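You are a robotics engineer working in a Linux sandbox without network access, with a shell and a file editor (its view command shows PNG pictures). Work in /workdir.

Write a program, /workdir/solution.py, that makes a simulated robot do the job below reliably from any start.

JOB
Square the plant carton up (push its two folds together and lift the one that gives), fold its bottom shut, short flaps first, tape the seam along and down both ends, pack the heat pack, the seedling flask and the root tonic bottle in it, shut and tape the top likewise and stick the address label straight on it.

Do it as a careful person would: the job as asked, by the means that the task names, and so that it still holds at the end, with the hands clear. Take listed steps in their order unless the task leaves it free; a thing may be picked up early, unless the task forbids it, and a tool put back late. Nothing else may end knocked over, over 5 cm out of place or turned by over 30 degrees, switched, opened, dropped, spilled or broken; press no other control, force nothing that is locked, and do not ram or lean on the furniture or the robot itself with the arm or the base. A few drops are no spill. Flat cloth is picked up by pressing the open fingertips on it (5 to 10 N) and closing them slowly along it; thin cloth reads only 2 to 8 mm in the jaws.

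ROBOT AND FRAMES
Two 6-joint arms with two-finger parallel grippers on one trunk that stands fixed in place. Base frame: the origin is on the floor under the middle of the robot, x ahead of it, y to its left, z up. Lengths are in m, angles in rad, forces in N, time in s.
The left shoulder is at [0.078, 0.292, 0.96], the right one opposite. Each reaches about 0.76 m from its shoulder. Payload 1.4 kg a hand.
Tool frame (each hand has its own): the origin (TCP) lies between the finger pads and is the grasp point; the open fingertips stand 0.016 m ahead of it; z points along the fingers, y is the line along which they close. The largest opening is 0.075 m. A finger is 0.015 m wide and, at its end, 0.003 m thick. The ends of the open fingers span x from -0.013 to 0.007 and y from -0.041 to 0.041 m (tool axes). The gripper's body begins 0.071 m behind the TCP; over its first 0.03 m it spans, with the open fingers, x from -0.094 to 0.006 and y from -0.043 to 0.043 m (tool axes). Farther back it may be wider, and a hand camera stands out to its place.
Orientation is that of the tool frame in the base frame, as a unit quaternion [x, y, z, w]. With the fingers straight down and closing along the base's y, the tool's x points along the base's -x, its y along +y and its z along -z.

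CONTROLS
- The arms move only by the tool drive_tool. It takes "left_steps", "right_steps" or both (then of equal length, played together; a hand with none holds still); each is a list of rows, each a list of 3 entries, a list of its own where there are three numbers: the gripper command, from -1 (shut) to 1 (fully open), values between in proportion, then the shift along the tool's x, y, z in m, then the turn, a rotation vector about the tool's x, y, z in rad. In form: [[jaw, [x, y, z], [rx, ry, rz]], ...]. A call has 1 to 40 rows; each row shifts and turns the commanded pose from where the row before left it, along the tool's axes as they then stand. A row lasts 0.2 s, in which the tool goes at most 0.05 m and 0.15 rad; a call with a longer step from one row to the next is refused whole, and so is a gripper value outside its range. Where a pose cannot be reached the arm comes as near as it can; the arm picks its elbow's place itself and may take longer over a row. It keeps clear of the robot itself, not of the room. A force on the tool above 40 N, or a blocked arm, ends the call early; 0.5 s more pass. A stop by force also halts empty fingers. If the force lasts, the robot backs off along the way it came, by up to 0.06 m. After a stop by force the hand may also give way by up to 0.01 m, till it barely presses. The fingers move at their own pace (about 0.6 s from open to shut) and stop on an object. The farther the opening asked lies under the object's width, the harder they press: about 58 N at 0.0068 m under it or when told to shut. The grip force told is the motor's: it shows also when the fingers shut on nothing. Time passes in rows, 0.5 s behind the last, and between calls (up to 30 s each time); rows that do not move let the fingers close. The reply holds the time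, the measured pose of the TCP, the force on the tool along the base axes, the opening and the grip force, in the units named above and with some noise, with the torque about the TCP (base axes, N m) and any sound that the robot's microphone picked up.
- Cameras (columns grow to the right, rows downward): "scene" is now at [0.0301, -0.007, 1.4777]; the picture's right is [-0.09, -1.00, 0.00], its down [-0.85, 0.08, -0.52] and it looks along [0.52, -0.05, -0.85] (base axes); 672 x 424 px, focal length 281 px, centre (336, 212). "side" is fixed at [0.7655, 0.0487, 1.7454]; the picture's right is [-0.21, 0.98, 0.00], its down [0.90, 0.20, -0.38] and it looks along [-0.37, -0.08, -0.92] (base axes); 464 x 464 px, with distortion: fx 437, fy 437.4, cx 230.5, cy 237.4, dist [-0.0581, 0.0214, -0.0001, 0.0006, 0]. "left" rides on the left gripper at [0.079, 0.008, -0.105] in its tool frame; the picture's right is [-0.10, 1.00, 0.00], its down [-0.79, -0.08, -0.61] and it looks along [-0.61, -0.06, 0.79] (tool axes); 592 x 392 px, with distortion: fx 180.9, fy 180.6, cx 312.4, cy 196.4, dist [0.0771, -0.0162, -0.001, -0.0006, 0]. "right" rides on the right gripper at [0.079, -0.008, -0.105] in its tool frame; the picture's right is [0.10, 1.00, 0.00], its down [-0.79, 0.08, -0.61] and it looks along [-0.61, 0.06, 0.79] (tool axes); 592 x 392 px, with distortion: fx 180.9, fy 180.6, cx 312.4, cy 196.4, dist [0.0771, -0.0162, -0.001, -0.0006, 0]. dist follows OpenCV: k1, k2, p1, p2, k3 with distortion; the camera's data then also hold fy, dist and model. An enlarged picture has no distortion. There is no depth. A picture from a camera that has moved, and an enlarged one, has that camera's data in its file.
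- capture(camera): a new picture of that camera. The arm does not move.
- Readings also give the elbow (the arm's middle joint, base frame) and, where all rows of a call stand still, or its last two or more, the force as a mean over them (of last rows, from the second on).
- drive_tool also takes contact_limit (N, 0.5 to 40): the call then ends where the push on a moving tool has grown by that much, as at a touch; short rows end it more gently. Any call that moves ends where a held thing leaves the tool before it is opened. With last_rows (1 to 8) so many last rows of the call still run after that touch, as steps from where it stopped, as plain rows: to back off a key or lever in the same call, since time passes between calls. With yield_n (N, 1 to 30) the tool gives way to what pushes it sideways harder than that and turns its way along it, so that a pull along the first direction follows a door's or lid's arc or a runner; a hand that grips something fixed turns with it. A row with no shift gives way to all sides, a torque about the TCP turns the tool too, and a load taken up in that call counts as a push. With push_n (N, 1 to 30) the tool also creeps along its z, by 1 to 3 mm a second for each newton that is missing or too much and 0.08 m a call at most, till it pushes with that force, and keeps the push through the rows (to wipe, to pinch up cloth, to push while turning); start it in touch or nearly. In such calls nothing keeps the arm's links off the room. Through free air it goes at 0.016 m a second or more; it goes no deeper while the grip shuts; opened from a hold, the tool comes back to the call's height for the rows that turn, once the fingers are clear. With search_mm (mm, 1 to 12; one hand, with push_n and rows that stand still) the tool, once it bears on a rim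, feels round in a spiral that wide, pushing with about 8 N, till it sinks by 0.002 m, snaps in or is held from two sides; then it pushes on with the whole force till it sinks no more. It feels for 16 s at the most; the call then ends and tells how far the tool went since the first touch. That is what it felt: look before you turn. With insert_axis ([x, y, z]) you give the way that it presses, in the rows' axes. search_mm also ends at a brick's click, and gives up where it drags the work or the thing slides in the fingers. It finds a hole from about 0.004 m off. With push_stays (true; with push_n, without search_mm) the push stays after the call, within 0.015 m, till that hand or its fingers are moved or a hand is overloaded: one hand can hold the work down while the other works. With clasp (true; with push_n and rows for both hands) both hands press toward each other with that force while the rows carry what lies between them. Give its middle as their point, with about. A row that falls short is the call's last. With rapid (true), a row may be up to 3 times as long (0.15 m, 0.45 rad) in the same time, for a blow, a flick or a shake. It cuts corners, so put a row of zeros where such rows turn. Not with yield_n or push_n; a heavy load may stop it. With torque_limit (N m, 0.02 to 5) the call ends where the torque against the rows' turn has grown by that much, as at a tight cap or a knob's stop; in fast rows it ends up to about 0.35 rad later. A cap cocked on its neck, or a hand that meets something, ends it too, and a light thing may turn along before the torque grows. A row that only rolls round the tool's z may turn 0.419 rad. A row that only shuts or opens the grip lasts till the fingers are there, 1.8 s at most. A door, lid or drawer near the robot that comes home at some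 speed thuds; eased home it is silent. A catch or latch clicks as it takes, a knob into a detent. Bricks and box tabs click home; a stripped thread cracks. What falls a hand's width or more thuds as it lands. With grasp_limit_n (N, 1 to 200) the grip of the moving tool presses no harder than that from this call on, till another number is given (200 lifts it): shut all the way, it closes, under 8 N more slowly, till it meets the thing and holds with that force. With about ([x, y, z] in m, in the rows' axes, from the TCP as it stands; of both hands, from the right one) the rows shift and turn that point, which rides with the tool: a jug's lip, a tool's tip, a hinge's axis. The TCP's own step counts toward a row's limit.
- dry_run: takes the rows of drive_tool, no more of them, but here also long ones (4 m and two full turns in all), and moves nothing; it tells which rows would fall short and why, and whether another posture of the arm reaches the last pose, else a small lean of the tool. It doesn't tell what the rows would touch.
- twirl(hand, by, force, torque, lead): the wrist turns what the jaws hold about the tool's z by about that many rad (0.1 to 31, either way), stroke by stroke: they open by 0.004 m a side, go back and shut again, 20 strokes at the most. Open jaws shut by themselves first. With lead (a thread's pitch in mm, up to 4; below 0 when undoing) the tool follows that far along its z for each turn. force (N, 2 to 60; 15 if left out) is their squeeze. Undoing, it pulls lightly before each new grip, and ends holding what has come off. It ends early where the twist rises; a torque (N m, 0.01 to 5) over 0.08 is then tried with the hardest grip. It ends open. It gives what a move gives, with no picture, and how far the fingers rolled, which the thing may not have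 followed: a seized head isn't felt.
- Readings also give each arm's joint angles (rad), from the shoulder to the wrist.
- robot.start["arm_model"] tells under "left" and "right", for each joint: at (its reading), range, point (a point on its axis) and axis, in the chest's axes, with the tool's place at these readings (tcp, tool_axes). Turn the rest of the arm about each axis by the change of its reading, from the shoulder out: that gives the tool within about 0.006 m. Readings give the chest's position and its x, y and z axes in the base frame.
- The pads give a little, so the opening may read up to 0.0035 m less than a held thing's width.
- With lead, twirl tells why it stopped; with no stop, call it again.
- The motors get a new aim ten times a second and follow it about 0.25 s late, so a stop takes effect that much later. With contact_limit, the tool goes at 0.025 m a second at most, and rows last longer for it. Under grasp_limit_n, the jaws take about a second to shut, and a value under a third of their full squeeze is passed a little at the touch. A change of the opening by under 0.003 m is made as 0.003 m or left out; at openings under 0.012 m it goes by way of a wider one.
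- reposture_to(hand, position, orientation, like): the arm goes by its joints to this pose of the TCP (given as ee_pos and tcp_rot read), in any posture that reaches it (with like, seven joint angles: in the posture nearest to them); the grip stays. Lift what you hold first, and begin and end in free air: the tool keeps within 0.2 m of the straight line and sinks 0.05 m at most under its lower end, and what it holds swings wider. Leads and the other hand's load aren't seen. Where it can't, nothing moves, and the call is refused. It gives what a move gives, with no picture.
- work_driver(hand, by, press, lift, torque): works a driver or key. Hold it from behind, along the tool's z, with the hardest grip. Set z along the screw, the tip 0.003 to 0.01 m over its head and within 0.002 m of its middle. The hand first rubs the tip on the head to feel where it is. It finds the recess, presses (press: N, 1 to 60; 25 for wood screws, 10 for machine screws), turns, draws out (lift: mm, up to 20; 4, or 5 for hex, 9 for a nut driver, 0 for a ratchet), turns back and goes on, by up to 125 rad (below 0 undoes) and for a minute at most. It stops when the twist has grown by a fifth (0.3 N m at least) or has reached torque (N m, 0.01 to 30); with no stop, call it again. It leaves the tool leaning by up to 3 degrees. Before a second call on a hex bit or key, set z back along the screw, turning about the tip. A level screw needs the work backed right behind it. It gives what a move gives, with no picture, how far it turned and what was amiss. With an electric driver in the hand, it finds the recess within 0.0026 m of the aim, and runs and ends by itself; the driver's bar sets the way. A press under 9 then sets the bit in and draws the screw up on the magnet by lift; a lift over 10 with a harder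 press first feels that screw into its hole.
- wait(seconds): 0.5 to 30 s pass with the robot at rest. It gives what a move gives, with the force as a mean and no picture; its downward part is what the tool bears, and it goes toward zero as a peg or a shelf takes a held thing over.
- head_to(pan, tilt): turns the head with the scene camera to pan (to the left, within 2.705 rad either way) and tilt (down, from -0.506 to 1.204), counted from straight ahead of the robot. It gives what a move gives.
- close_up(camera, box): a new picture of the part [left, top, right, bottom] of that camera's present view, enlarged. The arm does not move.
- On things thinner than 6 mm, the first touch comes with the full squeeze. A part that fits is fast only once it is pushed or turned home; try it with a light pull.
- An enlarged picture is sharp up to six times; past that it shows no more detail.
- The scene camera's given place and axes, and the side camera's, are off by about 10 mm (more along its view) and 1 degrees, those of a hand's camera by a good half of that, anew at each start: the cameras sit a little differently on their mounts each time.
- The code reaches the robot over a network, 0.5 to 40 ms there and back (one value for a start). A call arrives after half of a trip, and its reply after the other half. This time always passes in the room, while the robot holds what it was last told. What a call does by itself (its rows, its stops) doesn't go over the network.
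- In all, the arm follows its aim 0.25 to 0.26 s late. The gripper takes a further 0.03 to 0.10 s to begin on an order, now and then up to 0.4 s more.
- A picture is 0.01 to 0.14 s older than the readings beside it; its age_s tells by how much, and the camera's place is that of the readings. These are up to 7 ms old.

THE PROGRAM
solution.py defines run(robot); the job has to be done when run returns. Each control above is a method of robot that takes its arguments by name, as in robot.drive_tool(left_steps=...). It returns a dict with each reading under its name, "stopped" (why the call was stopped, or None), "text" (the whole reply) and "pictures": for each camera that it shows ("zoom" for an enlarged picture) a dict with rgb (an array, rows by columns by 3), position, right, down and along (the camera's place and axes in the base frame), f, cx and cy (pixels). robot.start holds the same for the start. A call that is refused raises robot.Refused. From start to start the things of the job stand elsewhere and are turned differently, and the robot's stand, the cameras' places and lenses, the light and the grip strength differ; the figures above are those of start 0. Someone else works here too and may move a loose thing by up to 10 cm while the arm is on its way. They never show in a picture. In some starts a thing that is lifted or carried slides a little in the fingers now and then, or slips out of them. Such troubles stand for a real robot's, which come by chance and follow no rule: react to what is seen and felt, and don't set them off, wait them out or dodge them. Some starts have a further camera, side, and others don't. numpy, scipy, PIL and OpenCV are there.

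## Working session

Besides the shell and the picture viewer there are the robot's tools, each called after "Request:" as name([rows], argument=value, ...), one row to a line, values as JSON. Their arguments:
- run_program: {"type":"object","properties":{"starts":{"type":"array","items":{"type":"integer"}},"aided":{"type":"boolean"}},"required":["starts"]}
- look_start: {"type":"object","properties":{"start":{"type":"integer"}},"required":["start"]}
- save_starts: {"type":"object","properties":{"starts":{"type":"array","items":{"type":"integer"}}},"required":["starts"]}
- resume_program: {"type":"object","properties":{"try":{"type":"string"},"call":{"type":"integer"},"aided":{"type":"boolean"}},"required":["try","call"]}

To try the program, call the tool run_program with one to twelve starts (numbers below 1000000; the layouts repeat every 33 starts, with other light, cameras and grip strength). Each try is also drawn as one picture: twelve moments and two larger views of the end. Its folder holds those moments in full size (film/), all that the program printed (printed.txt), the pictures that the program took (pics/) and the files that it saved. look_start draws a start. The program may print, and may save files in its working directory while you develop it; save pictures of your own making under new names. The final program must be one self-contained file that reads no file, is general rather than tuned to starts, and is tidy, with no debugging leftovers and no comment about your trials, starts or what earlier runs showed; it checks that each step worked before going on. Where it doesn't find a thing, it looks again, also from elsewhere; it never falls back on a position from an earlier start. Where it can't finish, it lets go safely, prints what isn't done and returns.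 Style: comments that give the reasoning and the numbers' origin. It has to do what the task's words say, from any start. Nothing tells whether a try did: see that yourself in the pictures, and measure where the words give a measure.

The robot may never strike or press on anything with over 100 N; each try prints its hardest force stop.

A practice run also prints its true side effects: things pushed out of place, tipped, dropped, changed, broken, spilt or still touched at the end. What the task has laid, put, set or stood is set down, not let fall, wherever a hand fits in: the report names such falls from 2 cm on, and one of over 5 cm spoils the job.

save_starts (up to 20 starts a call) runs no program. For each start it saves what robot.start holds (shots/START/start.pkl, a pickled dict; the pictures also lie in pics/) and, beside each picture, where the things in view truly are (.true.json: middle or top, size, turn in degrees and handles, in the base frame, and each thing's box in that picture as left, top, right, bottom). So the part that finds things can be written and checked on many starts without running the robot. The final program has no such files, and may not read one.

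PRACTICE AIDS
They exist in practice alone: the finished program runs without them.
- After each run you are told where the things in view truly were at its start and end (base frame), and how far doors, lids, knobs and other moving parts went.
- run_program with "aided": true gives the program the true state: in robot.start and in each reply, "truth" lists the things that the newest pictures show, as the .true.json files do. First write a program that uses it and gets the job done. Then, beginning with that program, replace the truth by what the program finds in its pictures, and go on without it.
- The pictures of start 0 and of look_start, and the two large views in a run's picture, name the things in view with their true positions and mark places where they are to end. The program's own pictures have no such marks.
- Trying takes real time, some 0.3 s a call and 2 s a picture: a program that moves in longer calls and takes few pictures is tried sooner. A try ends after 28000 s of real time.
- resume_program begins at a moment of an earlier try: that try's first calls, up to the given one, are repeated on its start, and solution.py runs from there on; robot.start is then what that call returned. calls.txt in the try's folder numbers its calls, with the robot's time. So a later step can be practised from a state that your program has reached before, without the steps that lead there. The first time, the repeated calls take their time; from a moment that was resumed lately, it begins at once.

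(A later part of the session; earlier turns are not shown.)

```bash
cd /workdir && cat src/b_rig.py
```

```text
# ------------------------------------------------------------------- motion

HANDS = ("left", "right")
OPEN, SHUT = 1.0, -1.0
MAX_OPENING = 0.075
TIP = 0.016                                 # the fingertips' place along the tool's z
STIFFNESS = vec(80, 80, 80, 12, 12, 12)     # N m per rad: each joint's torque over its lag, from the readings
LAG = vec(0.004, 0.011, 0.009, 0.010, 0.010, 0.008)     # rad by which friction holds each joint back
MOST_GIVE = vec(0.152, 0.43)                # m and rad: a tool that lags farther counts as blocked


class Failed(Exception):
    """A step did not work."""


class Mishap(Failed):
    """A step did not work, but may do so when it is tried again from a new look."""


def jaw_for(width):
    return float(np.clip(2 * width / MAX_OPENING - 1, -1, 1))


def line(A, B, step=0.03, turn=0.12):
    """Poses from A (left out) to B, no more than step (m) and turn (rad) apart."""
    d, a = apart(A, B)
    n = max(1, math.ceil(max(d / step, a / turn) - 1e-6))
    return [blend(A, B, (i + 1) / n) for i in range(n)]


def through(A, ways, step=0.03, turn=0.12):
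    out = []
    for B in ways:
        out += line(A, B, step, turn)
        A = B
    return out


class Arm:
    """One arm, steered by true tool poses in the base frame.

    The motors' readings differ from true poses by the joints' zero offsets and a shift of the whole arm.
    The joints are soft springs with friction, so the command is the aim plus what each joint will lag by:
    its friction, the load's weight and the push that is wanted.
    """

    def __init__(self, rig, hand):
        self.rig, self.hand = rig, hand
        self.offset, self.shift = np.zeros(6), np.zeros(3)
        self.jaw = jaw_for(self.opening())
        self.weight, self.weight_at = 0.0, np.zeros(3)
        self.push_at = vec(0, 0, TIP)       # where in the tool frame a push acts
        self.load = None                    # the name of what the jaws hold
        self.told, self.told_is_sure = self.motor_pose(), True
        self.restart()

    def restart(self):
        """Aim at where the arm is, with no push, as at the start and after a stop."""
        self.aim = self.read()
        self.lead, self.trim = np.zeros(6), np.zeros(6)
        self.push = np.zeros(3)

    def confirm_told(self):
        """In free air: give the commanded pose outright, for after a stop it is only known roughly."""
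        if not self.told_is_sure:
            self.rig.call("reposture_to", hand=self.hand, position=self.told[:3, 3].tolist(),
                          orientation=Rotation.from_matrix(self.told[:3, :3]).as_quat().tolist())
            self.told_is_sure = True

    def motor_pose(self):
        reply = self.rig.reply
        return pose(reply[self.hand + "_ee_pos"], Rotation.from_quat(reply[self.hand + "_tcp_rot"]).as_matrix())

    def joints(self):
        return ik(self.hand, self.motor_pose())[0]

    def tool_at(self, q):
        return shifted(fk(self.hand, q + self.offset), self.shift)

    def read(self):
        return self.tool_at(self.joints())

    def solve(self, T):
        """The motors' angles for a true pose, and their margin to the joints' ends."""
        q, margin = ik(self.hand, shifted(T, -self.shift), self.offset)
        return q - self.offset, margin

    def margin(self, T):
        return self.solve(T)[1]

    def set_offset(self, offset, shift):
        q = self.solve(self.aim)[0]
        self.offset, self.shift = offset, shift
        self.aim = self.tool_at(q)

    def opening(self):
        return self.rig.reply[self.hand + "_opening"]

    def force(self):
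        return np.array(self.rig.reply[self.hand + "_contact_force"])

    def command(self, T, push):
        """Take T as the next aim; returns the motor pose to ask for."""
        q = self.solve(T)[0]
        change = q - self.solve(self.aim)[0]
        self.aim = T
        self.lead = np.clip(self.lead + 10 * change, -LAG, LAG)
        self.trim = self.trim * math.exp(-np.linalg.norm(change) / 0.5)     # a trim holds near its posture only
        tool, points, axes = chain(self.hand, q + self.offset)
        moment = (np.cross(apply(tool, self.push_at) - points, push)
                  + np.cross(apply(tool, self.weight_at) - points, self.weight * UP))
        give = np.sum(axes * moment, 1) / STIFFNESS
        give /= max(1.0, *(apart(tool, fk(self.hand, q + self.offset + give)) / MOST_GIVE))
        q = q + self.lead + self.trim + give
        return fk(self.hand, np.clip(q, Q_LOW + 0.005, Q_HIGH - 0.005))

    def move(self, *ways, step=0.03, turn=0.12, push=None, **options):
        """Along straight lines; the push (N, base axes) changes evenly to the one given, or to none."""
        return self.rig.play({self: through(self.aim, ways, step, turn)}, {self: push}, **options)

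    def move_by(self, d, **options):
        return self.move(shifted(self.aim, d), **options)

    def arc(self, T, start=None):
        """The path to T that is straight in the joints; unlike a straight line it never leaves their range."""
        a, b = self.solve(self.aim if start is None else start)[0], self.solve(T)[0]
        fine = [self.tool_at(a + (b - a) * s) for s in np.linspace(0, 1, 21)]
        worst = np.max([apart(A, B) for A, B in zip(fine, fine[1:])], axis=0)
        n = max(1, math.ceil(20 * max(worst[0] / 0.035, worst[1] / 0.11)))
        return [self.tool_at(a + (b - a) * (i + 1) / n) for i in range(n)]

    def swing(self, T):
        return self.rig.play({self: self.arc(T)})

    def grip(self, jaw, force=None):
        self.jaw = jaw
        options = {} if force is None else {"grasp_limit_n": force}
        self.rig.play({self: [self.aim]}, {self: self.push}, **options)
        return self.opening()

    def settle(self, tolerance=0.001, tries=4):
        """In free air: trim each joint until the tool reads its aim."""
        for _ in range(tries):
            d, a = apart(self.read(), self.aim)
            if d < tolerance and a < 12 * tolerance:
                break
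            error = self.solve(self.aim)[0] - self.joints()
            off = np.abs(error) > tolerance * vec(1, 1, 1, 2, 2, 5)
            self.lead = np.where(off, 0.8 * LAG * np.sign(error), self.lead)
            self.trim = np.clip(self.trim + np.where(off, error, 0) * 0.9, -0.1, 0.1)
            self.rig.play({self: [self.aim]}, {self: self.push})


class Rig:
    """The robot with its two arms and its last readings."""

    def __init__(self, robot):
        self.robot = robot
        self.reply = robot.start
        self.left, self.right = self.arms = [Arm(self, hand) for hand in HANDS]

    def arm(self, hand):
        return self.left if hand == "left" else self.right

    def call(self, name, **args):
        reply = getattr(self.robot, name)(**args)
        if "left_ee_pos" in reply:
            self.reply = reply
        return reply

    def play(self, paths, pushes=None, **options):
        """Run each arm's poses, one a row, side by side; a push is one force to change to, or one for each row."""
        n, commands = max(len(p) for p in paths.values()), {}
        for arm, path in paths.items():
            push = (pushes or {}).get(arm)
            push = np.zeros(3) if push is None else np.asarray(push, float)
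            pushed = push if push.ndim == 2 else np.linspace(arm.push, push, n + 1)[1:]
            commands[arm] = [arm.command(path[min(i, len(path) - 1)], pushed[i]) for i in range(n)]
            arm.push = pushed[-1]
        try:
            while n:
                done = self.drive(commands, options)
                commands, n = {arm: c[done:] for arm, c in commands.items()}, n - done
        except Mishap:
            for arm in paths:
                arm.restart()
            raise

    def drive(self, commands, options):
        """Send as many of these motor poses as one call takes, and return how many are behind us.

        drive_tool's rows count from the commanded pose, which the robot does not tell, so it is tracked here.
        """
        poses, ends = {arm: [arm.told] for arm in commands}, []
        for goals in zip(*commands.values()):
            parts = max(len(line(p[-1], T, 0.048, 0.145)) for p, T in zip(poses.values(), goals))
            if ends and ends[-1] + parts > 40:
                break
            for p, T in zip(poses.values(), goals):
                p += [blend(p[-1], T, (k + 1) / parts) for k in range(parts)]
            ends.append(len(p) - 1)
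        reply = self.call("drive_tool", **options, **{
            arm.hand + "_steps": [[arm.jaw, D[:3, 3].tolist(), rotvec(D[:3, :3]).tolist()] for D in map(np.matmul, map(inv, p), p[1:])]
            for arm, p in poses.items()})
        # A stop ends the call, and so does a row that falls short.
        stop = re.match(r"stopped in row (\d+) \((left|right)", reply["stopped"] or "")
        short = {hand: (int(row), float(d), float(a)) for hand, row, d, a in re.findall(
            r"(left|right) hand out of reach.*?row (\d+).*?short by ([\d.]+) m and ([\d.]+) rad", reply["text"])}
        row = int(stop[1]) if stop else min((s[0] for s in short.values()), default=ends[-1])
        for arm, p in poses.items():
            arm.told = arm.motor_pose() if reply["stopped"] else p[row]
            if arm.hand in short and not reply["stopped"]:
                d, a = apart(p[row - 1], p[row])
                back = short[arm.hand][1] / d if d > 0.2 * a else short[arm.hand][2] / max(a, 1e-6)
                arm.told = blend(p[row], p[row - 1], min(1.0, back))
            arm.told_is_sure &= not (reply["stopped"] or short)
        # Fingers that merely lose touch with something count as having lost a held thing, too.
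        if reply["stopped"] and not (stop and "held thing" in reply["stopped"] and self.arm(stop[2]).load is None):
            raise Mishap(reply["stopped"])
        if any(d > 0.015 or a > 0.08 for _, d, a in short.values()):
            raise Mishap("an arm was held back short of its aim")
        return max(1, sum(end <= row for end in ends))

    def move_both(self, left, right, step=0.03, turn=0.12, pushes=(None, None), **options):
        goals = dict(zip(self.arms, (left, right)))
        n = max(len(line(arm.aim, T, step, turn)) for arm, T in goals.items())
        return self.play({arm: [blend(arm.aim, T, (i + 1) / n) for i in range(n)] for arm, T in goals.items()},
                         dict(zip(self.arms, pushes)), **options)

    def picture(self, camera, box=None):
        if box is None:
            return self.call("capture", camera=camera)["pictures"][camera]
        return self.call("close_up", camera=camera, box=[int(round(v)) for v in box])["pictures"]["zoom"]
```

```bash
cd /workdir && cat src/g_job.py src/g_look.py src/x_job.py exp/all.py
```

```text
# ---------------------------------------------------------- moving about safely

class Room:
    """What stands where, and ways for the arms that keep off it."""

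    def __init__(self, rig):
        self.rig = rig
        self.things, self.places = {}, {}       # the shapes to keep off, and the loose things' own frames
        self.held = {hand: np.zeros((0, 4)) for hand in HANDS}      # balls in the tool frame for what a hand carries

    def other(self, arm):
        return self.rig.right if arm is self.rig.left else self.rig.left

    def balls(self, arm, T=None, opening=None):
        T = arm.aim if T is None else T
        opening = max(arm.opening(), (arm.jaw + 1) / 2 * MAX_OPENING) if opening is None else opening
        return np.vstack([placed_balls(T, self.held[arm.hand]), body_balls(arm.hand, T, opening)])

    def hiding(self):
        return np.vstack([self.balls(arm, arm.read()) for arm in self.rig.arms])

    def gaps(self, arm, T, skip=(), opening=None, beside=None):
        """The room (m) that the arm has at T: to its joints' ends, the robot's body, the other arm and each thing."""
        balls = self.balls(arm, T, opening)
        gaps = [arm.margin(T) / 8, own_gap(balls) - 0.015]
        if "arm" not in skip:
            gaps.append(balls_gap(balls, self.balls(self.other(arm)) if beside is None else beside))
        if "table" not in skip:
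            gaps.append((balls[:, 2] - balls[:, 3]).min() - TABLE)
        return vec(*gaps, *(t.gap(balls) for name, t in self.things.items() if name not in skip))

    def gap(self, *args):
        return self.gaps(*args).min()

    def travel(self, arm, T, skip=()):
        """Swing to T, by way of other poses if the direct way comes nearer to anything than its two ends do."""
        if arm.margin(T) < -0.02:
            raise Failed("the %s arm cannot reach where it has to go" % arm.hand)
        start, beside, rng = arm.aim, self.balls(self.other(arm)), np.random.default_rng(0)
        ends = np.minimum(self.gaps(arm, start, skip), self.gaps(arm, T, skip))
        need = np.minimum(ends - 0.003, np.r_[0.01, 0.015, 0.045, [0.03] * (len(ends) - 3)])
        lifts = [vec(*d) for d in ((0, 0, 0.06), (0, 0, 0.12), (-0.04, 0, 0.2), (-0.04, 0.08 * SIDE[arm.hand], 0.06))]
        routes = [[]] + [[shifted(P, d)] for d in lifts for P in (T, start)]
        routes += [[shifted(start, a), shifted(T, b)] for a in lifts for b in lifts]
        routes += [[shifted(start, d), PARK[arm.hand], shifted(T, d)] for d in lifts]
        a, b = arm.solve(start)[0], arm.solve(T)[0]
        routes += [[arm.tool_at(q + rng.normal(0, 0.35, 6) - vec(0, 0.2, 0, 0, 0, 0)) for q in middles]
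                   for middles in [[(a + b) / 2]] * 40 + [[a, b]] * 80]
        best, way = -1.0, None
        for ways in routes:
            if any(arm.margin(P) < 0.05 for P in ways):
                continue
            path, spare = sum((arm.arc(B, A) for A, B in zip([start] + ways, ways + [T])), []), 0.0
            for P in path:
                spare = min(spare, (self.gaps(arm, P, skip, None, beside) - need).min())
                if spare <= best:
                    break
            if spare > best:
                best, way = spare, path
            if best == 0:
                break
        if best < -0.015:
            raise Failed("the %s arm finds no free way" % arm.hand)
        self.rig.play({arm: way})

    def park(self, *arms):
        for arm in arms or self.rig.arms:
            if apart(arm.aim, PARK[arm.hand])[0] > 0.02:
                self.travel(arm, PARK[arm.hand])
            arm.confirm_told()

    def carton_room(self, states):
        """The least room between the carton, in these states, and the other things."""
        points = np.vstack([t.shell() for name, t in self.things.items() if name != "carton"] + [vec(9, 0, 0, 0)])
        return min(carton.hull().gap(points) for carton in states)

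    def room_on(self, arm, way, cartons, opening, floor, pinched=None):
        """The least room along a way on which the fingertips, and nothing else, touch the carton.

        Near the tips the room is counted in proportion, as an angle. Gives up once it is under floor.
        """
        room = min(arm.margin(T) for T in way) / 8
        depth = (TIP - hand_balls(opening)[:, 2]) / 0.07
        for T, carton in zip(way, cartons):
            if room < floor:
                break
            balls = self.balls(arm, T, opening)[len(self.held[arm.hand]):]
            gaps = carton.gaps(balls)
            if pinched is not None:
                gaps[:FINGER_BALLS] = carton.gaps(balls[:FINGER_BALLS], pinched)
            gaps[:len(depth)] = np.where(depth > 0.2, gaps[:len(depth)] / np.clip(depth, 0.2, 1), 1)
            room = min(room, gaps.min(), self.gap(arm, T, ("arm", "carton"), opening))
        return room

    def best_ways(self, options, cartons, openings, enough=0.02, pinched=None):
        """Of each arm's ways (a pose for each of these states of the carton) the one, or the pair, with most room.

        The options come in the order of preference. Returns the index for each arm, and the room.
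        """
        ranked = []
        for arm, ways in options.items():
            rooms, opening = [], openings[arm]
            for way in ways:
                rooms.append(min(enough, self.room_on(arm, way, cartons, opening, max(rooms, default=-1) - 0.012, pinched)))
                if rooms.count(enough) == 12:
                    break
            ranked.append([(i, rooms[i], [self.balls(arm, T, opening) for T in ways[i]])
                           for i in sorted(range(len(rooms)), key=lambda i: -rooms[i])[:12]])
        if len(ranked) == 1:
            return ranked[0][0][:2]
        best = (None, None, -1.0)
        for i, room_i, balls_i in ranked[0]:
            for k, room_k, balls_k in ranked[1]:
                if min(room_i, room_k) > best[2]:
                    room = min(room_i, room_k, min(map(balls_gap, balls_i, balls_k)) - 0.015)
                    best = max(best, (i, k, room), key=lambda b: b[2])
        return best


# ------------------------------------------------------- keeping track of things

SEEN = 0.6              # the share of a thing's outline that must show
STRAY = 0.12            # a loose thing may have been moved by 0.1 m


class Looking(Room):
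    """Where the loose things are. They are looked for again before each step, and from the hand before each grip."""

    def put(self, name, T):
        self.places[name], self.things[name] = T, shape_of(name, T)
        if name == "label":
            self.things["feeder"] = Thing(T @ FEEDER.T, FEEDER.half)

    def lifted(self, name):
        del self.places[name], self.things[name]

    def set_table(self, edge, bench):
        """The leaflet's foot stands 0.42 m behind the table's edge, and it leans back by 36 degrees.

        The bench's own work lies from 0.165 m behind that edge and 0.08 m to the left of the table on.
        """
        self.table_edge, self.bench_edge = edge, bench
        self.things["shirts"] = Thing(pose((edge + 0.365, bench + 0.33, TABLE + 0.02)), (0.2, 0.25, 0.02))
        self.things["leaflet"] = Thing(pose((edge + 0.415, bench - 0.46, TABLE), rot(EY, rad(36))) @ pose((0.002, 0, 0.165)),
                                       (0.002, 0.26, 0.165))

    def see_thing(self, name, camera="scene"):
        """Look for it near where it was. Returns how far it has moved, or None if it is not to be seen."""
        old = self.places[name]
        if camera == "scene":
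            view = self.eyes.close(np.vstack([corners(pose(old[:3, 3]), (STRAY, STRAY)), self.things[name].rim()[:, :3]]))
        else:
            view = self.eyes.look(camera)
        T, share = find_thing(view, name, np.repeat(old[:2, 3], 2) + STRAY * vec(-1, 1, -1, 1))
        note("see", name, camera, T[:2, 3], math.degrees(math.atan2(T[1, 0], T[0, 0])), "share %.2f moved %.4f" % (share, apart(old, T)[0]))
        if share < SEEN:
            return None
        if name == "heat pack" and T[:3, 0] @ old[:3, 0] < 0:
            T = T @ pose(R=rot(UP, math.pi))
        self.put(name, T)
        return apart(old, T)[0]

    def search(self, name):
        """Look for it all over the table: from the head, and failing that from each hand."""
        x0, x1, finds = self.table_edge - 0.15 * (name == "gun"), self.table_edge + 0.44, []
        for y in (-0.25, 0.1, 0.45):
            view = self.eyes.close(corners(flat_pose((x0 + x1) / 2, y, 0), ((x1 - x0) / 2 + 0.03, 0.26), 0.0, 0.08), margin=0)
            finds.append(find_thing(view, name, (x0, x1, y - 0.21, y + 0.21)))
        for arm, y in ((self.rig.left, 0.35), (self.rig.left, 0.1), (self.rig.right, -0.2)):
            if max(share for _, share in finds) > SEEN + 0.1:
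                break
            self.travel(arm, pose((0.48, y, 1.08), pointing(0, rad(55), math.pi)))
            finds.append(find_thing(self.eyes.look(arm.hand), name, (x0, x1, y - 0.25, y + 0.25)))
            self.park(arm)
        T, share = max(finds, key=lambda find: find[1])
        if share < SEEN:
            raise Failed("the %s is not to be seen" % name)
        self.put(name, T)
        self.see_thing(name)

    def survey(self):
        """A thing that does not show now is hidden, and is taken to be where it was last seen."""
        for name in list(self.places):
            self.see_thing(name)

    def reach_for(self, name, arm, plan):
        """Bring the hand near the thing and look from there. plan() gives the pose to look from and the pose to grip in.

        Returns the latter, corrected by what the hand saw.
        """
        for _ in range(5):
            near, T = plan()
            before = self.places[name]
            self.travel(arm, near)
            arm.settle(0.003, 2)
            if self.see_thing(name, arm.hand) is None:
                self.park(arm)
                if self.see_thing(name) is None:
                    self.search(name)
                continue
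            if self.things[name].is_round:
                self.put(name, pose(self.places[name][:3, 3], before[:3, :3]))
            d, a = apart(before, self.places[name])
            if d < 0.012 and a < rad(8):
                return self.places[name] @ inv(before) @ T
        raise Failed("the %s is not to be seen from the hand" % name)


# ------------------------------------------------------------- the whole job

class Job(Labelling):
    def __init__(self, robot):
        self.rig = Rig(robot)
        self.eyes = Eyes(self.rig)
        Room.__init__(self, self.rig)

    def prepare(self):
        rig = self.rig
        rig.call("head_to", pan=0.1, tilt=1.0)
        rig.play({arm: arm.arc(PARK[arm.hand]) for arm in rig.arms})
        if not any(calibrate(rig, self.eyes) for _ in range(3)):
            raise Failed("the cameras cannot be matched to the flat carton")
        self.set_carton(lying(flat_pose(*see_flat(self.eyes)[0]), FLAT_ANGLE))
        self.set_table(*find_table(self.eyes.look()))
        for name in PARTS:
            self.search(name)

    def look_round(self):
        self.park()
        self.see_carton()
        self.survey()

    def turn_bottom_up(self):
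        xy = self.spot + (0.02, -0.01)
        room, holds = self.plan_turn(0, xy)
        self.turn_carton(0, xy, holds)

    def shut_flaps(self):
        self.fold_short_flaps()
        self.look_round()
        self.crease_long_flaps(self.spot, rad(30))

    def make_room(self):
        self.gun_home = self.carry_gun(self.crosswise())
        self.look_round()
        flat = self.carton.as_flat()
        y = self.flat_goal(vec(*flat[:2, 3], math.atan2(flat[1, 0], flat[0, 0])))[1]
        note("room", y, self.bench_edge - y)
        edge = min(y + FLAT_HALF[1] + 0.125, self.bench_edge - 0.16)
        if not self.clear_table(edge):
            self.lay_flat_carton()
            if not self.clear_table(edge):
                raise Failed("an item cannot be reached")

    def tape(self):
        place = self.take_gun(WORK_GRIP)
        self.tape_seam()
        self.lay_gun(place, WORK_GRIP)

    def turn_on_end(self):
        xy = self.spot + (0.04, -0.01)
        room, holds = self.plan_turn(1, xy)
        self.turn_carton(1, xy, holds)

    def turn_upright(self):
        self.right_carton(self.spot, PACKING_HEADING)

    def pack_all(self):
        for name in PACKING:
            self.clear_table(0.0)
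            self.pack(name)

    def slide_back(self):
        self.slide_carton(self.spot + (0.02, -0.01), math.pi / 2)

    def return_gun(self):
        self.carry_gun(self.gun_home)

    def label(self):
        self.stick_label()
        self.press_label()

    spot = vec(0.46, 0.01)
    STEPS = "make_room square_up turn_bottom_up shut_flaps tape turn_on_end turn_upright pack_all slide_back shut_flaps tape return_gun label".split()
def main(w):
    if not hasattr(w,'next'):
        w.prepare();w.next=0;tt(w);ckpt(w,'0')
    while w.next<len(Job.STEPS):
        log('=====',w.next,Job.STEPS[w.next],'cpu %.0f'%_time.process_time())
        try: getattr(w,Job.STEPS[w.next])();w.look_round();w.next+=1
        finally: snap(w.rig,'step%d'%w.next,(0.46,0.12,0.8),0.27,('scene',));tt(w)
        ckpt(w,str(w.next))
```

```bash
cd /workdir && cat src/h_square.py src/l_pack.py
```

```text
# ------------------------------------------------------------ squaring it up

FLAT_ANGLE = rad(2)
ENTRY_X = 0.374         # from here on the left wrist clears the platform with the fingers as low as 33 degrees
OVERBEND = rad(137)     # as far as the walls go
TIP_MIDDLE = vec(0.002, 0, TIP)
OUTER_TIP = vec(0.002, -MAX_OPENING / 2, TIP)       # the tip of the right hand's right finger
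UPPER_EDGE = vec(0.002, 0.003, TIP)                 # of the shut fingertips
LOWER_EDGE = vec(0.002, -0.003, TIP)
PIN = 18
SET_TIME = 6            # s that a crease is held bent, for it takes its set slowly
DEBUG = None
LEANS = np.radians((35, 27, 20, 12))                # the more the lifting finger leans, the less it needs friction


def rest_angle(bent):
    """Where the walls come to rest after they were bent this far."""
    return bent - rad(44) - rad(11) * math.cos(bent - rad(44))


def lifting_pose(C, angle, lean, pitch, off=0.0, x=-0.11):
    """The right hand with its outer finger against the right fold, as the right wall stands at this angle.

    The fold rests on the pad at first, the tip just under it; later the tip bears on the wall's face.
    """
    s = min(1.0, angle / rad(50))
    reach = 0.148 + off - (0.005 * math.tan(lean)) * (1 - s) - 0.008 * s
    lean += s * (LEANS[0] - lean)
    point = (x, -0.035 - reach * math.cos(angle) - 0.003 * math.sin(angle), 0.002 + reach * math.sin(angle) * (1 - 0.2 * (1 - s)))
    return tip_pose(apply(C, point), C[:3, :3] @ rot(EY, -pitch + s * (pitch - 0.2)) @ rot(EX, lean) @ frame(-UP, EY), OUTER_TIP)


class Squaring(Looking):
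    """The steps that turn the flat carton into a square tube."""

    def set_carton(self, carton):
        self.carton = carton
        self.things["carton"] = carton.hull()

    def see_carton(self, guess=None, shear=False):
        """Find the carton near where it should be, or failing that farther off. Returns how far off it was."""
        guess = guess or self.carton
        for far in (False, True):
            view = self.eyes.close(guess.plates().reshape(-1, 3), margin=0.45 if far else 0.2)
            hidden = self.hiding()
            if guess.T[2, 2] > 0.9:     # what is packed in it or stuck on it is no card
                hidden = np.vstack([hidden, vec(*(guess.T[:3, 3] + RIM * UP), 0.04)])
            carton, fill = fit_carton(view, hidden, guess, shear, far)
            off = np.abs(carton.plates() - guess.plates()).max()
            note("carton", far, carton.T[:3, 3], math.degrees(carton.angle), "fill %.3f off %.4f" % (fill, off))
            if fill > 0.8 and (far or off < 0.04):
                self.set_carton(carton)
                return off
        raise Failed("the carton is not to be seen")

    def flat_goal(self, now):
        """Where the flat carton leaves room for both hands, with a free way there."""
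        others = [t for name, t in self.things.items() if name not in ("carton", *ITEMS)]
        prints = [t.footprint() for name, t in self.things.items() if name in ("feeder", "gun")]
        far = max(self.table_edge + 0.395, corners(flat_pose(*now), FLAT_HALF)[:, 0].max())
        hand = hand_balls(MAX_OPENING)

        def gaps(place):
            return vec(*(Thing(flat_pose(*place), (*FLAT_HALF, 1.0)).gap(balls) for balls in prints))

        need = np.minimum(gaps(now), 0.012)

        def cost(goal):
            way = np.array([gaps(now + s * (goal - now)) for s in (0.25, 0.5, 0.75, 1.0)])
            C = flat_pose(*goal)
            room = clearance(placed_balls(lifting_pose(C, 0.0, LEANS[-1], 0.6, 0.012), hand), others)
            return -(0.08 * abs(goal[2] - 0.05) + 0.05 * np.linalg.norm(goal[:2] - now[:2]) + 0.1 * abs(goal[1])
                     + 5 * max(0, ENTRY_X - (goal[0] - FLAT_HALF[0] * math.cos(goal[2])))
                     + 5 * max(0, corners(C, FLAT_HALF)[:, 0].max() - far) + 0.3 * max(0, goal[0] - 0.515)
                     + 5 * np.maximum(need - way.min(0), 0).sum() + 2 * max(0, 0.01 - room) + 0.3 * max(0, 0.035 - room))

        steps = [(0.02, 0, 0), (0, 0.02, 0), (0, 0, 0.1), (0, 0.02, 0.1), (0, 0.02, -0.1), (0.02, 0, 0.1), (0.02, 0, -0.1)]
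        return max((climb(cost, (max(now[0], 0.505), now[1], yaw), steps, 4) for yaw in (0.05, now[2])), key=lambda r: r[1])[0]

    def slide_flat(self, goal):
        """Both hands press their shut fingertips on the flat carton and draw it along."""
        now, left, right = self.carton.as_flat(), self.rig.left, self.rig.right
        way = line(now, flat_pose(*goal), 0.012, 0.05)
        holds = {}
        for arm, y in ((left, 0.135), (right, -0.025)):
            arm.jaw, arm.push_at = SHUT, TIP_MIDDLE
            point = vec(-0.07, y, FLAT_TOP - 0.003 * (arm is left))
            R = rot(UP, -0.55 * SIDE[arm.hand]) @ rot(EY, -0.4) @ frame(-UP, EY)
            holds[arm] = [tip_pose(apply(C, point), R) for C in [now] + way]
            self.travel(arm, shifted(holds[arm][0], 0.06 * UP))
        if self.see_carton() > 0.015:
            return
        self.rig.move_both(holds[left][0], holds[right][0], step=0.02)
        self.rig.move_both(holds[left][0], holds[right][0], pushes=(-6 * UP, -6 * UP))
        drag = 2 * unit(way[-1][:3, 3] - now[:3, 3]) - 6 * UP
        self.rig.play({arm: path[1:] for arm, path in holds.items()}, {arm: [drag] * len(way) for arm in holds})
        self.rig.move_both(left.aim, right.aim)
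        self.rig.move_both(shifted(left.aim, 0.06 * UP), shifted(right.aim, 0.06 * UP))
        self.set_carton(lying(way[-1], FLAT_ANGLE))

    def lay_flat_carton(self):
        for _ in range(3):
            self.park()
            now = see_flat(self.eyes)[0]
            if now is None:
                raise Failed("the flat carton is not to be seen")
            self.set_carton(lying(flat_pose(*now), FLAT_ANGLE))
            goal = self.flat_goal(now)
            note("flat", now, goal)
            if np.all(np.abs(goal - now) < (0.006, 0.015, 0.08)):
                return
            self.slide_flat(goal)
        self.park()
        self.see_carton()

    def opening_holds(self, C):
        """The left hand's axes, as low as may be, and the right hand's lean and pitch, all with room to work."""
        left, right = self.rig.arms
        lifts = [(lean, pitch) for lean in LEANS for pitch in (0.2, 0.4, 0.6)]
        rooms = [self.gap(right, lifting_pose(C, 0.0, *lift, 0.012), ("table", "carton", "arm"), MAX_OPENING) for lift in lifts]
        lifts = [lift for lift, room in zip(lifts, rooms) if room >= min(max(rooms), 0.008)]
        for pitch in np.radians(np.arange(32, 60, 2)):
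            for heading in (-0.2, -0.1, 0.0, 0.1, 0.2):
                R = rot(UP, heading) @ rot(EY, pitch) @ frame(EX, UP)
                T = tip_pose(apply(C, (-FLAT_HALF[0] - 0.006, 0, 0.005)), R, UPPER_EDGE)
                if self.gap(left, T, ("table", "carton", "arm"), 0.0) > 0.008:
                    beside = self.balls(left, shifted(T, 0.02 * C[:3, 0]), 0.0)
                    for lift in lifts:
                        if all(balls_gap(self.balls(right, lifting_pose(C, rad(a), *lift), MAX_OPENING), beside) > 0.002
                               for a in (0, 15, 30, 50, 90, 135)):
                            return R, lift
        raise Failed("the hands find no room at the flat carton")

    def pin_lower_layer(self, R):
        """Work the left fingertips in between the two layers and press the lower one on the table.

        Without that the stiff creases keep the carton flat, and it would rise as one with the lifted fold.
        """
        left, right = self.rig.arms
        C = self.carton.as_flat()
        X, Y = C[:3, 0], C[:3, 1]
        left.jaw, right.jaw = SHUT, OPEN
        left.push_at, right.push_at = UPPER_EDGE, TIP_MIDDLE

        def tips(depth, z, y=0.0):
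            return tip_pose(apply(C, (depth - FLAT_HALF[0], y, z)), R, UPPER_EDGE)

        steady = max((tip_pose(apply(C, (0.0, -0.02, FLAT_TOP)), rot(UP, heading) @ rot(EY, -lean) @ frame(-UP, EY))
                      for heading in (1.3, 1.1, 0.9) for lean in (0.55, 0.7)),
                     key=lambda T: min(right.margin(shifted(T, 0.05 * UP)), 0.15))
        self.travel(left, tips(-0.006, 0.05))
        self.travel(right, shifted(steady, 0.05 * UP))
        if self.see_carton() > 0.006:
            return False
        right.move(steady, step=0.02)
        right.move(steady, push=-22 * UP - 4 * X)
        left.move(tips(-0.006, 0.012), step=0.015)
        left.settle(0.0007)
        left.move(tips(-0.006, 0.0055), step=0.003)
        left.settle(0.0007)
        before = right.read()[:3, 3]
        left.move(tips(0.005, 0.008), step=0.002, push=3 * X)
        for depth, y in ((0.010, 0.02), (0.015, -0.02), (0.019, 0.02), (0.021, -0.01)):     # sawing eases the friction
            left.move(tips(depth, 0.011, y), step=0.008, push=5 * X + UP + 2 * np.sign(y) * Y)
        left.move(tips(0.021, 0.0085, 0.0), push=4 * X)
        note("entered", apply(inv(C) @ left.read(), UPPER_EDGE), "slid", right.read()[:3, 3] - before)
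        left.push_at = LOWER_EDGE
        left.move(left.read(), push=-PIN * UP)
        note("pinned", apply(inv(C) @ left.read(), left.push_at))
        right.move(right.aim)
        right.move_by(0.05 * UP)
        return True

    def lift_fold(self, C, lift):
        right = self.rig.right
        right.push_at = OUTER_TIP
        beside = lifting_pose(C, 0.0, *lift, 0.01)
        self.travel(right, shifted(beside, 0.09 * UP))
        right.move(shifted(beside, 0.01 * UP))
        right.settle()
        right.move(beside, step=0.004)
        right.move(lifting_pose(C, 0.0, *lift), step=0.003, push=6 * C[:3, 1])

    def bend_walls(self, C, lift, start, end):
        """Turn the right wall from start to end, follow it back as it springs, and take both hands off."""
        (left, right), Y = self.rig.arms, C[:3, 1]
        angles = np.linspace(start, end, math.ceil((end - start) / rad(3)) + 1)[1:]
        # The creases yield at about 3 N across the wall; a squeeze keeps the fold from slipping off the pad.
        self.rig.play({right: [lifting_pose(C, a, *lift) for a in angles]},
                      {right: [3 * (UP * math.cos(a) + Y * math.sin(a)) + 6 * Y * max(0, math.cos(a)) ** 4 for a in angles]})
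        self.rig.call("wait", seconds=SET_TIME)
        if DEBUG: DEBUG("bent")
        rest = rest_angle(end)
        right.move(*(lifting_pose(C, a, *lift) for a in np.linspace(end, rest + rad(5), 11)))
        right.move(shifted(right.aim, -0.04 * Y), shifted(right.aim, -0.06 * Y + 0.05 * UP), step=0.015)
        left.move(left.aim)
        out = -FLAT_HALF[0] - 0.008 - apply(inv(C) @ left.aim, LOWER_EDGE)[0]
        left.move(shifted(left.aim, 0.012 * UP), shifted(left.aim, 0.03 * UP + out * C[:3, 0]), step=0.015)
        self.set_carton(lying(C, rest))

    def overbend(self):
        """Pin the floor of the half-open tube and bend the walls on past square, as far as they spring back."""
        (left, right), C, angle = self.rig.arms, self.carton.as_flat(), self.carton.angle
        X, Y, end = C[:3, 0], C[:3, 1], OVERBEND
        angles = np.linspace(angle, end, 4)
        pins = [tip_pose(apply(C, (x, y, BOARD)), rot(UP, heading) @ rot(EY, pitch) @ frame(EX, UP), LOWER_EDGE)
                for x in (-0.10, -0.11) for y in (0.07, 0.09, 0.11) for pitch in np.radians((34, 42, 50)) for heading in (0, -0.3, 0.3)]
        lifts = [(lean, pitch, 0.0, x) for x in (-0.01, -0.04, -0.08) for lean in LEANS[:2] for pitch in (0.2, 0.5)]
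        i, k, room = self.best_ways({left: [[T] * 4 for T in pins], right: [[lifting_pose(C, a, *lift) for a in angles] for lift in lifts]},
                                    [lying(C, a) for a in angles], {left: 0.0, right: MAX_OPENING}, 0.012)
        note("overbend", math.degrees(end), i, k, room)
        left.jaw, right.jaw, left.push_at, right.push_at = SHUT, OPEN, LOWER_EDGE, OUTER_TIP
        beside = shifted(lifting_pose(C, angle, *lifts[k]), -0.02 * Y)
        self.travel(right, shifted(beside, 0.04 * UP - 0.02 * Y))
        self.travel(left, shifted(pins[i], 0.035 * UP - 0.04 * X))
        left.move(shifted(pins[i], 0.014 * UP - 0.03 * X), shifted(pins[i], 0.014 * UP), pins[i], step=0.015)
        left.move(left.aim, push=-14 * UP)
        right.move(beside, step=0.015)
        self.bend_walls(C, lifts[k], angle, end)

    def square_up(self):
        for _ in range(5):
            if self.carton.angle > rad(25):
                break
            self.lay_flat_carton()
            R, lift = self.opening_holds(self.carton.as_flat())
            if self.pin_lower_layer(R):
                self.see_carton()
                self.lift_fold(self.carton.as_flat(), lift)
                self.bend_walls(self.carton.as_flat(), lift, 0.0, rad(97))
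            self.park(self.rig.right, self.rig.left)
            self.see_carton(shear=True)
        else:
            raise Failed("the carton does not open")
        for _ in range(5):
            self.overbend()
            self.park(self.rig.right, self.rig.left)
            self.see_carton(shear=True)
            if self.carton.angle > rad(86):
                return
        raise Failed("the carton does not stay square")


# -------------------------------------------------------------------- packing
# Hand and camera together are 0.2 m long, and the carton 0.22 m. To reach its floor with the heat pack, the hand
# goes in lengthwise. Flask and bottle are tall enough for the camera to stay outside, over a long flap; they stand
# at mid-length, where the short flaps pass them by as they are creased.

ITEM_GRIP = 12          # N
PACKING_HEADING = rad(-37)      # of the carton's length: straight away from the left shoulder


def item_grip(name, slope, back, depth):
    """In the item's frame: the fingertips this far back from its middle and under its top."""
    return tip_pose(vec(-back, 0, HALF[name][2] - depth), pointing(0, rad(slope), math.pi), TIP_MIDDLE)


# For each item: the grip, the width in the jaws, and the item's place in a frame on the carton's floor.
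PACKING = {"heat pack": (item_grip("heat pack", 72, 0.02, 0.015), 0.05, pose((0.058, -0.02, 0.018), rot(EX, rad(-8)))),
           "flask": (item_grip("flask", 93, 0, 0.016), 0.053, pose((-0.002, 0.038, 0.040), rot(UP, rad(-90)))),
           "bottle": (item_grip("bottle", 90, 0, 0.013), 0.023, pose((-0.011, -0.04, 0.043), rot(UP, rad(90))))}


class Packing(Taping):
    """The left hand puts the items in from above; those that stand too far off for that are fetched nearer first."""

    def floor(self):
        return shifted(level_frame(self.carton, 1), (TABLE + BOARD - self.carton.T[2, 3]) * UP)

    def room_at(self, arm, T, opening=MAX_OPENING):
        """The room at T and on the way up from it. The fingers alone may come close to the table."""
        if arm.margin(T) < 0.04:
            return -1.0
        body = self.balls(arm, T, opening)[len(self.held[arm.hand]) + FINGER_BALLS:]
        return min((body[:, 2] - body[:, 3]).min() - TABLE,
                   *(self.gap(arm, P, ("table", "arm"), opening) for P in (T, self.above(arm, T, 0.03), self.above(arm, T, 0.06))))

    def above(self, arm, T, height):
        return lean_in(arm, shifted(T, height * UP))

    def plan_take(self, name, grips, skews=(0,)):
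        """The room, the tool's pose and the grip for taking this item; of equal ones, the first grip."""
        arm, I, best = self.rig.left, self.things[name].T, (-1.0, None, None)
        turns = np.arange(0, 360, 12) if self.things[name].is_round else np.add.outer(skews, (0, 180)).ravel()
        for grip in grips:
            for turn in np.radians(turns):
                T = I @ pose(R=rot(UP, turn)) @ grip
                P = lean_in(arm, T)
                tilt = apart(P, T)[1]
                if tilt < rad(7):
                    best = max(best, (min(self.room_at(arm, P), 0.008) + 0.001 * min(arm.margin(P), 0.5) - 0.01 * tilt, P, grip), key=lambda b: b[0])
            if best[0] > 0.008:
                break
        return best

    def take(self, name, T, grip, width):
        arm, held = self.rig.left, inv(self.places[name]) @ T
        arm.jaw, arm.push_at = OPEN, TIP_MIDDLE
        T = self.reach_for(name, arm, lambda: (self.above(arm, self.places[name] @ held, 0.08), self.places[name] @ held))
        arm.move(self.above(arm, T, 0.03))
        arm.settle(0.002)
        self.lifted(name)
        arm.move(T, step=0.012)
        arm.settle()
        note("take", name, arm.grip(SHUT, ITEM_GRIP), width)
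        arm.load = name
        self.held["left"] = placed_balls(inv(grip), shape_of(name, pose()).shell())
        arm.move(self.above(arm, T, 0.03), self.above(arm, T, 0.06), step=0.015)

    def set_down(self, name, I, grip, width, height):
        """Lower the item from this height to its place I, let go of it with little play, and rise again."""
        arm = self.rig.left
        way = [lean_in(arm, shifted(I @ grip, h * UP), I[:3, 3] + h * UP) for h in np.linspace(height, 0, 7)]
        self.travel(arm, way[0])
        arm.move(way[1])
        arm.settle(0.002)
        if DEBUG: DEBUG("over")
        arm.move(*way[2:], step=0.012)
        arm.settle(0.002, 2)
        arm.move_by(-0.002 * UP)
        if DEBUG: DEBUG("in")
        arm.load = None
        arm.grip(jaw_for(width + 0.009))
        self.held["left"] = np.zeros((0, 4))
        arm.move(*way[-2::-1], step=0.02)
        self.put(name, flat_pose(*I[:2, 3], math.atan2(I[1, 0], I[0, 0]), FRAME_Z[name]))

    def plan_fetch(self, name):
        grips = [item_grip(name, slope, back, depth) for slope in (70, 60, 50, 42, 35, 28) for back, depth in
                 (((0, 0.03), (0, 0.042)) if self.things[name].is_round else ((0.02, 0.016), (0, 0.016), (-0.02, 0.016)))]
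        return self.plan_take(name, grips, (0, -12, 12))

    def free_spot(self, name, grip, stored):
        """A spot far to the left, where this grip can set the item down, and the packing grip can take it and those stored."""
        arm, best = self.rig.left, (-1.0, None)
        others = [t for other, t in self.things.items() if other != name]
        hands = [self.balls(arm, self.plan_take(other, [PACKING[other][0]])[1], MAX_OPENING) for other in stored]
        for y in self.bench_edge - np.arange(0.035, 0.2, 0.02):
            for x in np.arange(self.table_edge + 0.04, 0.6, 0.02):
                I = pose((x, y, FRAME_Z[name]), rot(UP, math.atan2(y - BASE_Y, x - BASE_X)))
                item, worth = shape_of(name, I), 0.1 * y - 0.02 * abs(x - (0.55 if name == "heat pack" else 0.3))
                room = min(0.015, arm.margin(I @ PACKING[name][0]) / 8 + 0.005, arm.margin(I @ grip) / 8)
                if room + worth > best[0]:
                    room = min(room, clearance(item.shell(), others) - 0.005, *map(item.gap, hands),
                               *(self.gap(arm, lean_in(arm, I @ g), ("table", "arm", name), MAX_OPENING) for g in (grip, PACKING[name][0])))
                    best = max(best, (room + worth, I, room), key=lambda b: b[0])
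        note("spot", name, best[1][:2, 3], best[2])
        return best[1]

    def drag_heat_pack(self):
        """Where it lies too far off and crosswise for the jaws, draw it nearer under the shut fingertips."""
        arm, I, best = self.rig.left, self.places["heat pack"], (-1.0, None)
        others = [t for name, t in self.things.items() if name != "heat pack"]
        shell, goal = self.things["heat pack"].shell(), vec(0.52, self.bench_edge - 0.08, I[2, 3])
        need = min(0.01, clearance(shell, others) - 0.002)
        point = max((apply(I, (s * 0.025, 0, HALF["heat pack"][2])) for s in (-1, 1)), key=lambda p: p[1] - p[0])
        heading = math.atan2(point[1] - BASE_Y, point[0] - BASE_X)
        for d in (length * vec(math.cos(a), math.sin(a), 0) for a in np.radians(np.arange(60, 270, 15)) for length in (0.05, 0.1, 0.15, 0.2)):
            gain = np.linalg.norm(I[:3, 3] - goal) - np.linalg.norm(I[:3, 3] + d - goal)
            if gain > best[0] and all(clearance(shell + (*(s * d), 0), others) > need for s in (0.25, 0.5, 0.75, 1)):
                for slope, roll in ((slope, roll) for slope in (55, 45, 38, 30) for roll in (180, 120, -120)):
                    T = tip_pose(point, pointing(heading, rad(slope), rad(roll)))
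                    if min(self.gap(arm, shifted(T, s), ("arm", "heat pack"), 0.0) for s in (0.03 * UP, *np.linspace(0 * d, d, 6))) > 0.004:
                        best = (gain, T, d)
                        break
        note("drag", best[0], best[-1])
        if best[0] < 0.04:
            return False
        held, d = inv(I) @ best[1], best[2]
        arm.jaw, arm.push_at = SHUT, TIP_MIDDLE
        T = self.reach_for("heat pack", arm, lambda: (self.above(arm, self.places["heat pack"] @ held, 0.06), self.places["heat pack"] @ held))
        arm.move(shifted(T, 0.015 * UP))
        arm.settle(0.002)
        arm.move(T, step=0.008)
        arm.move(T, push=-3 * UP)
        arm.move_by(d, step=0.01, push=-3 * UP + 1.5 * unit(d))
        arm.move(arm.aim)
        self.put("heat pack", shifted(self.places["heat pack"], d))
        arm.move_by(0.03 * UP)
        return True

    def clear_table(self, edge):
        """See that the items stand to the left of edge, out of the carton's way, and near enough for the packing grip."""
        for _ in range(12):
            loose = [name for name in ITEMS if name in self.places]
            stored = [name for name in loose if self.things[name].rim()[:, 1].min() > edge
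                      and self.plan_take(name, [PACKING[name][0]])[0] > 0.004]
            plans = {name: self.plan_fetch(name) for name in loose if name not in stored}
            if not plans:
                return True
            name = max(plans, key=lambda name: round(plans[name][0], 3) + 0.001 * self.places[name][1, 3])
            room, T, grip = plans[name]
            note("fetch", name, room)
            if room > 0.002:
                I, width = self.free_spot(name, grip, stored), 2 * HALF[name][1]
                self.take(name, T, grip, width)
                self.set_down(name, I, grip, width, 0.06)
            elif not ("heat pack" in plans and self.drag_heat_pack()):
                break
            self.look_round()
        return False

    def pack(self, name):
        grip, width, place = PACKING[name]
        self.take(name, self.plan_take(name, [grip])[1], grip, width)
        self.set_down(name, self.floor() @ place, grip, width, 0.21)
        self.lifted(name)
```

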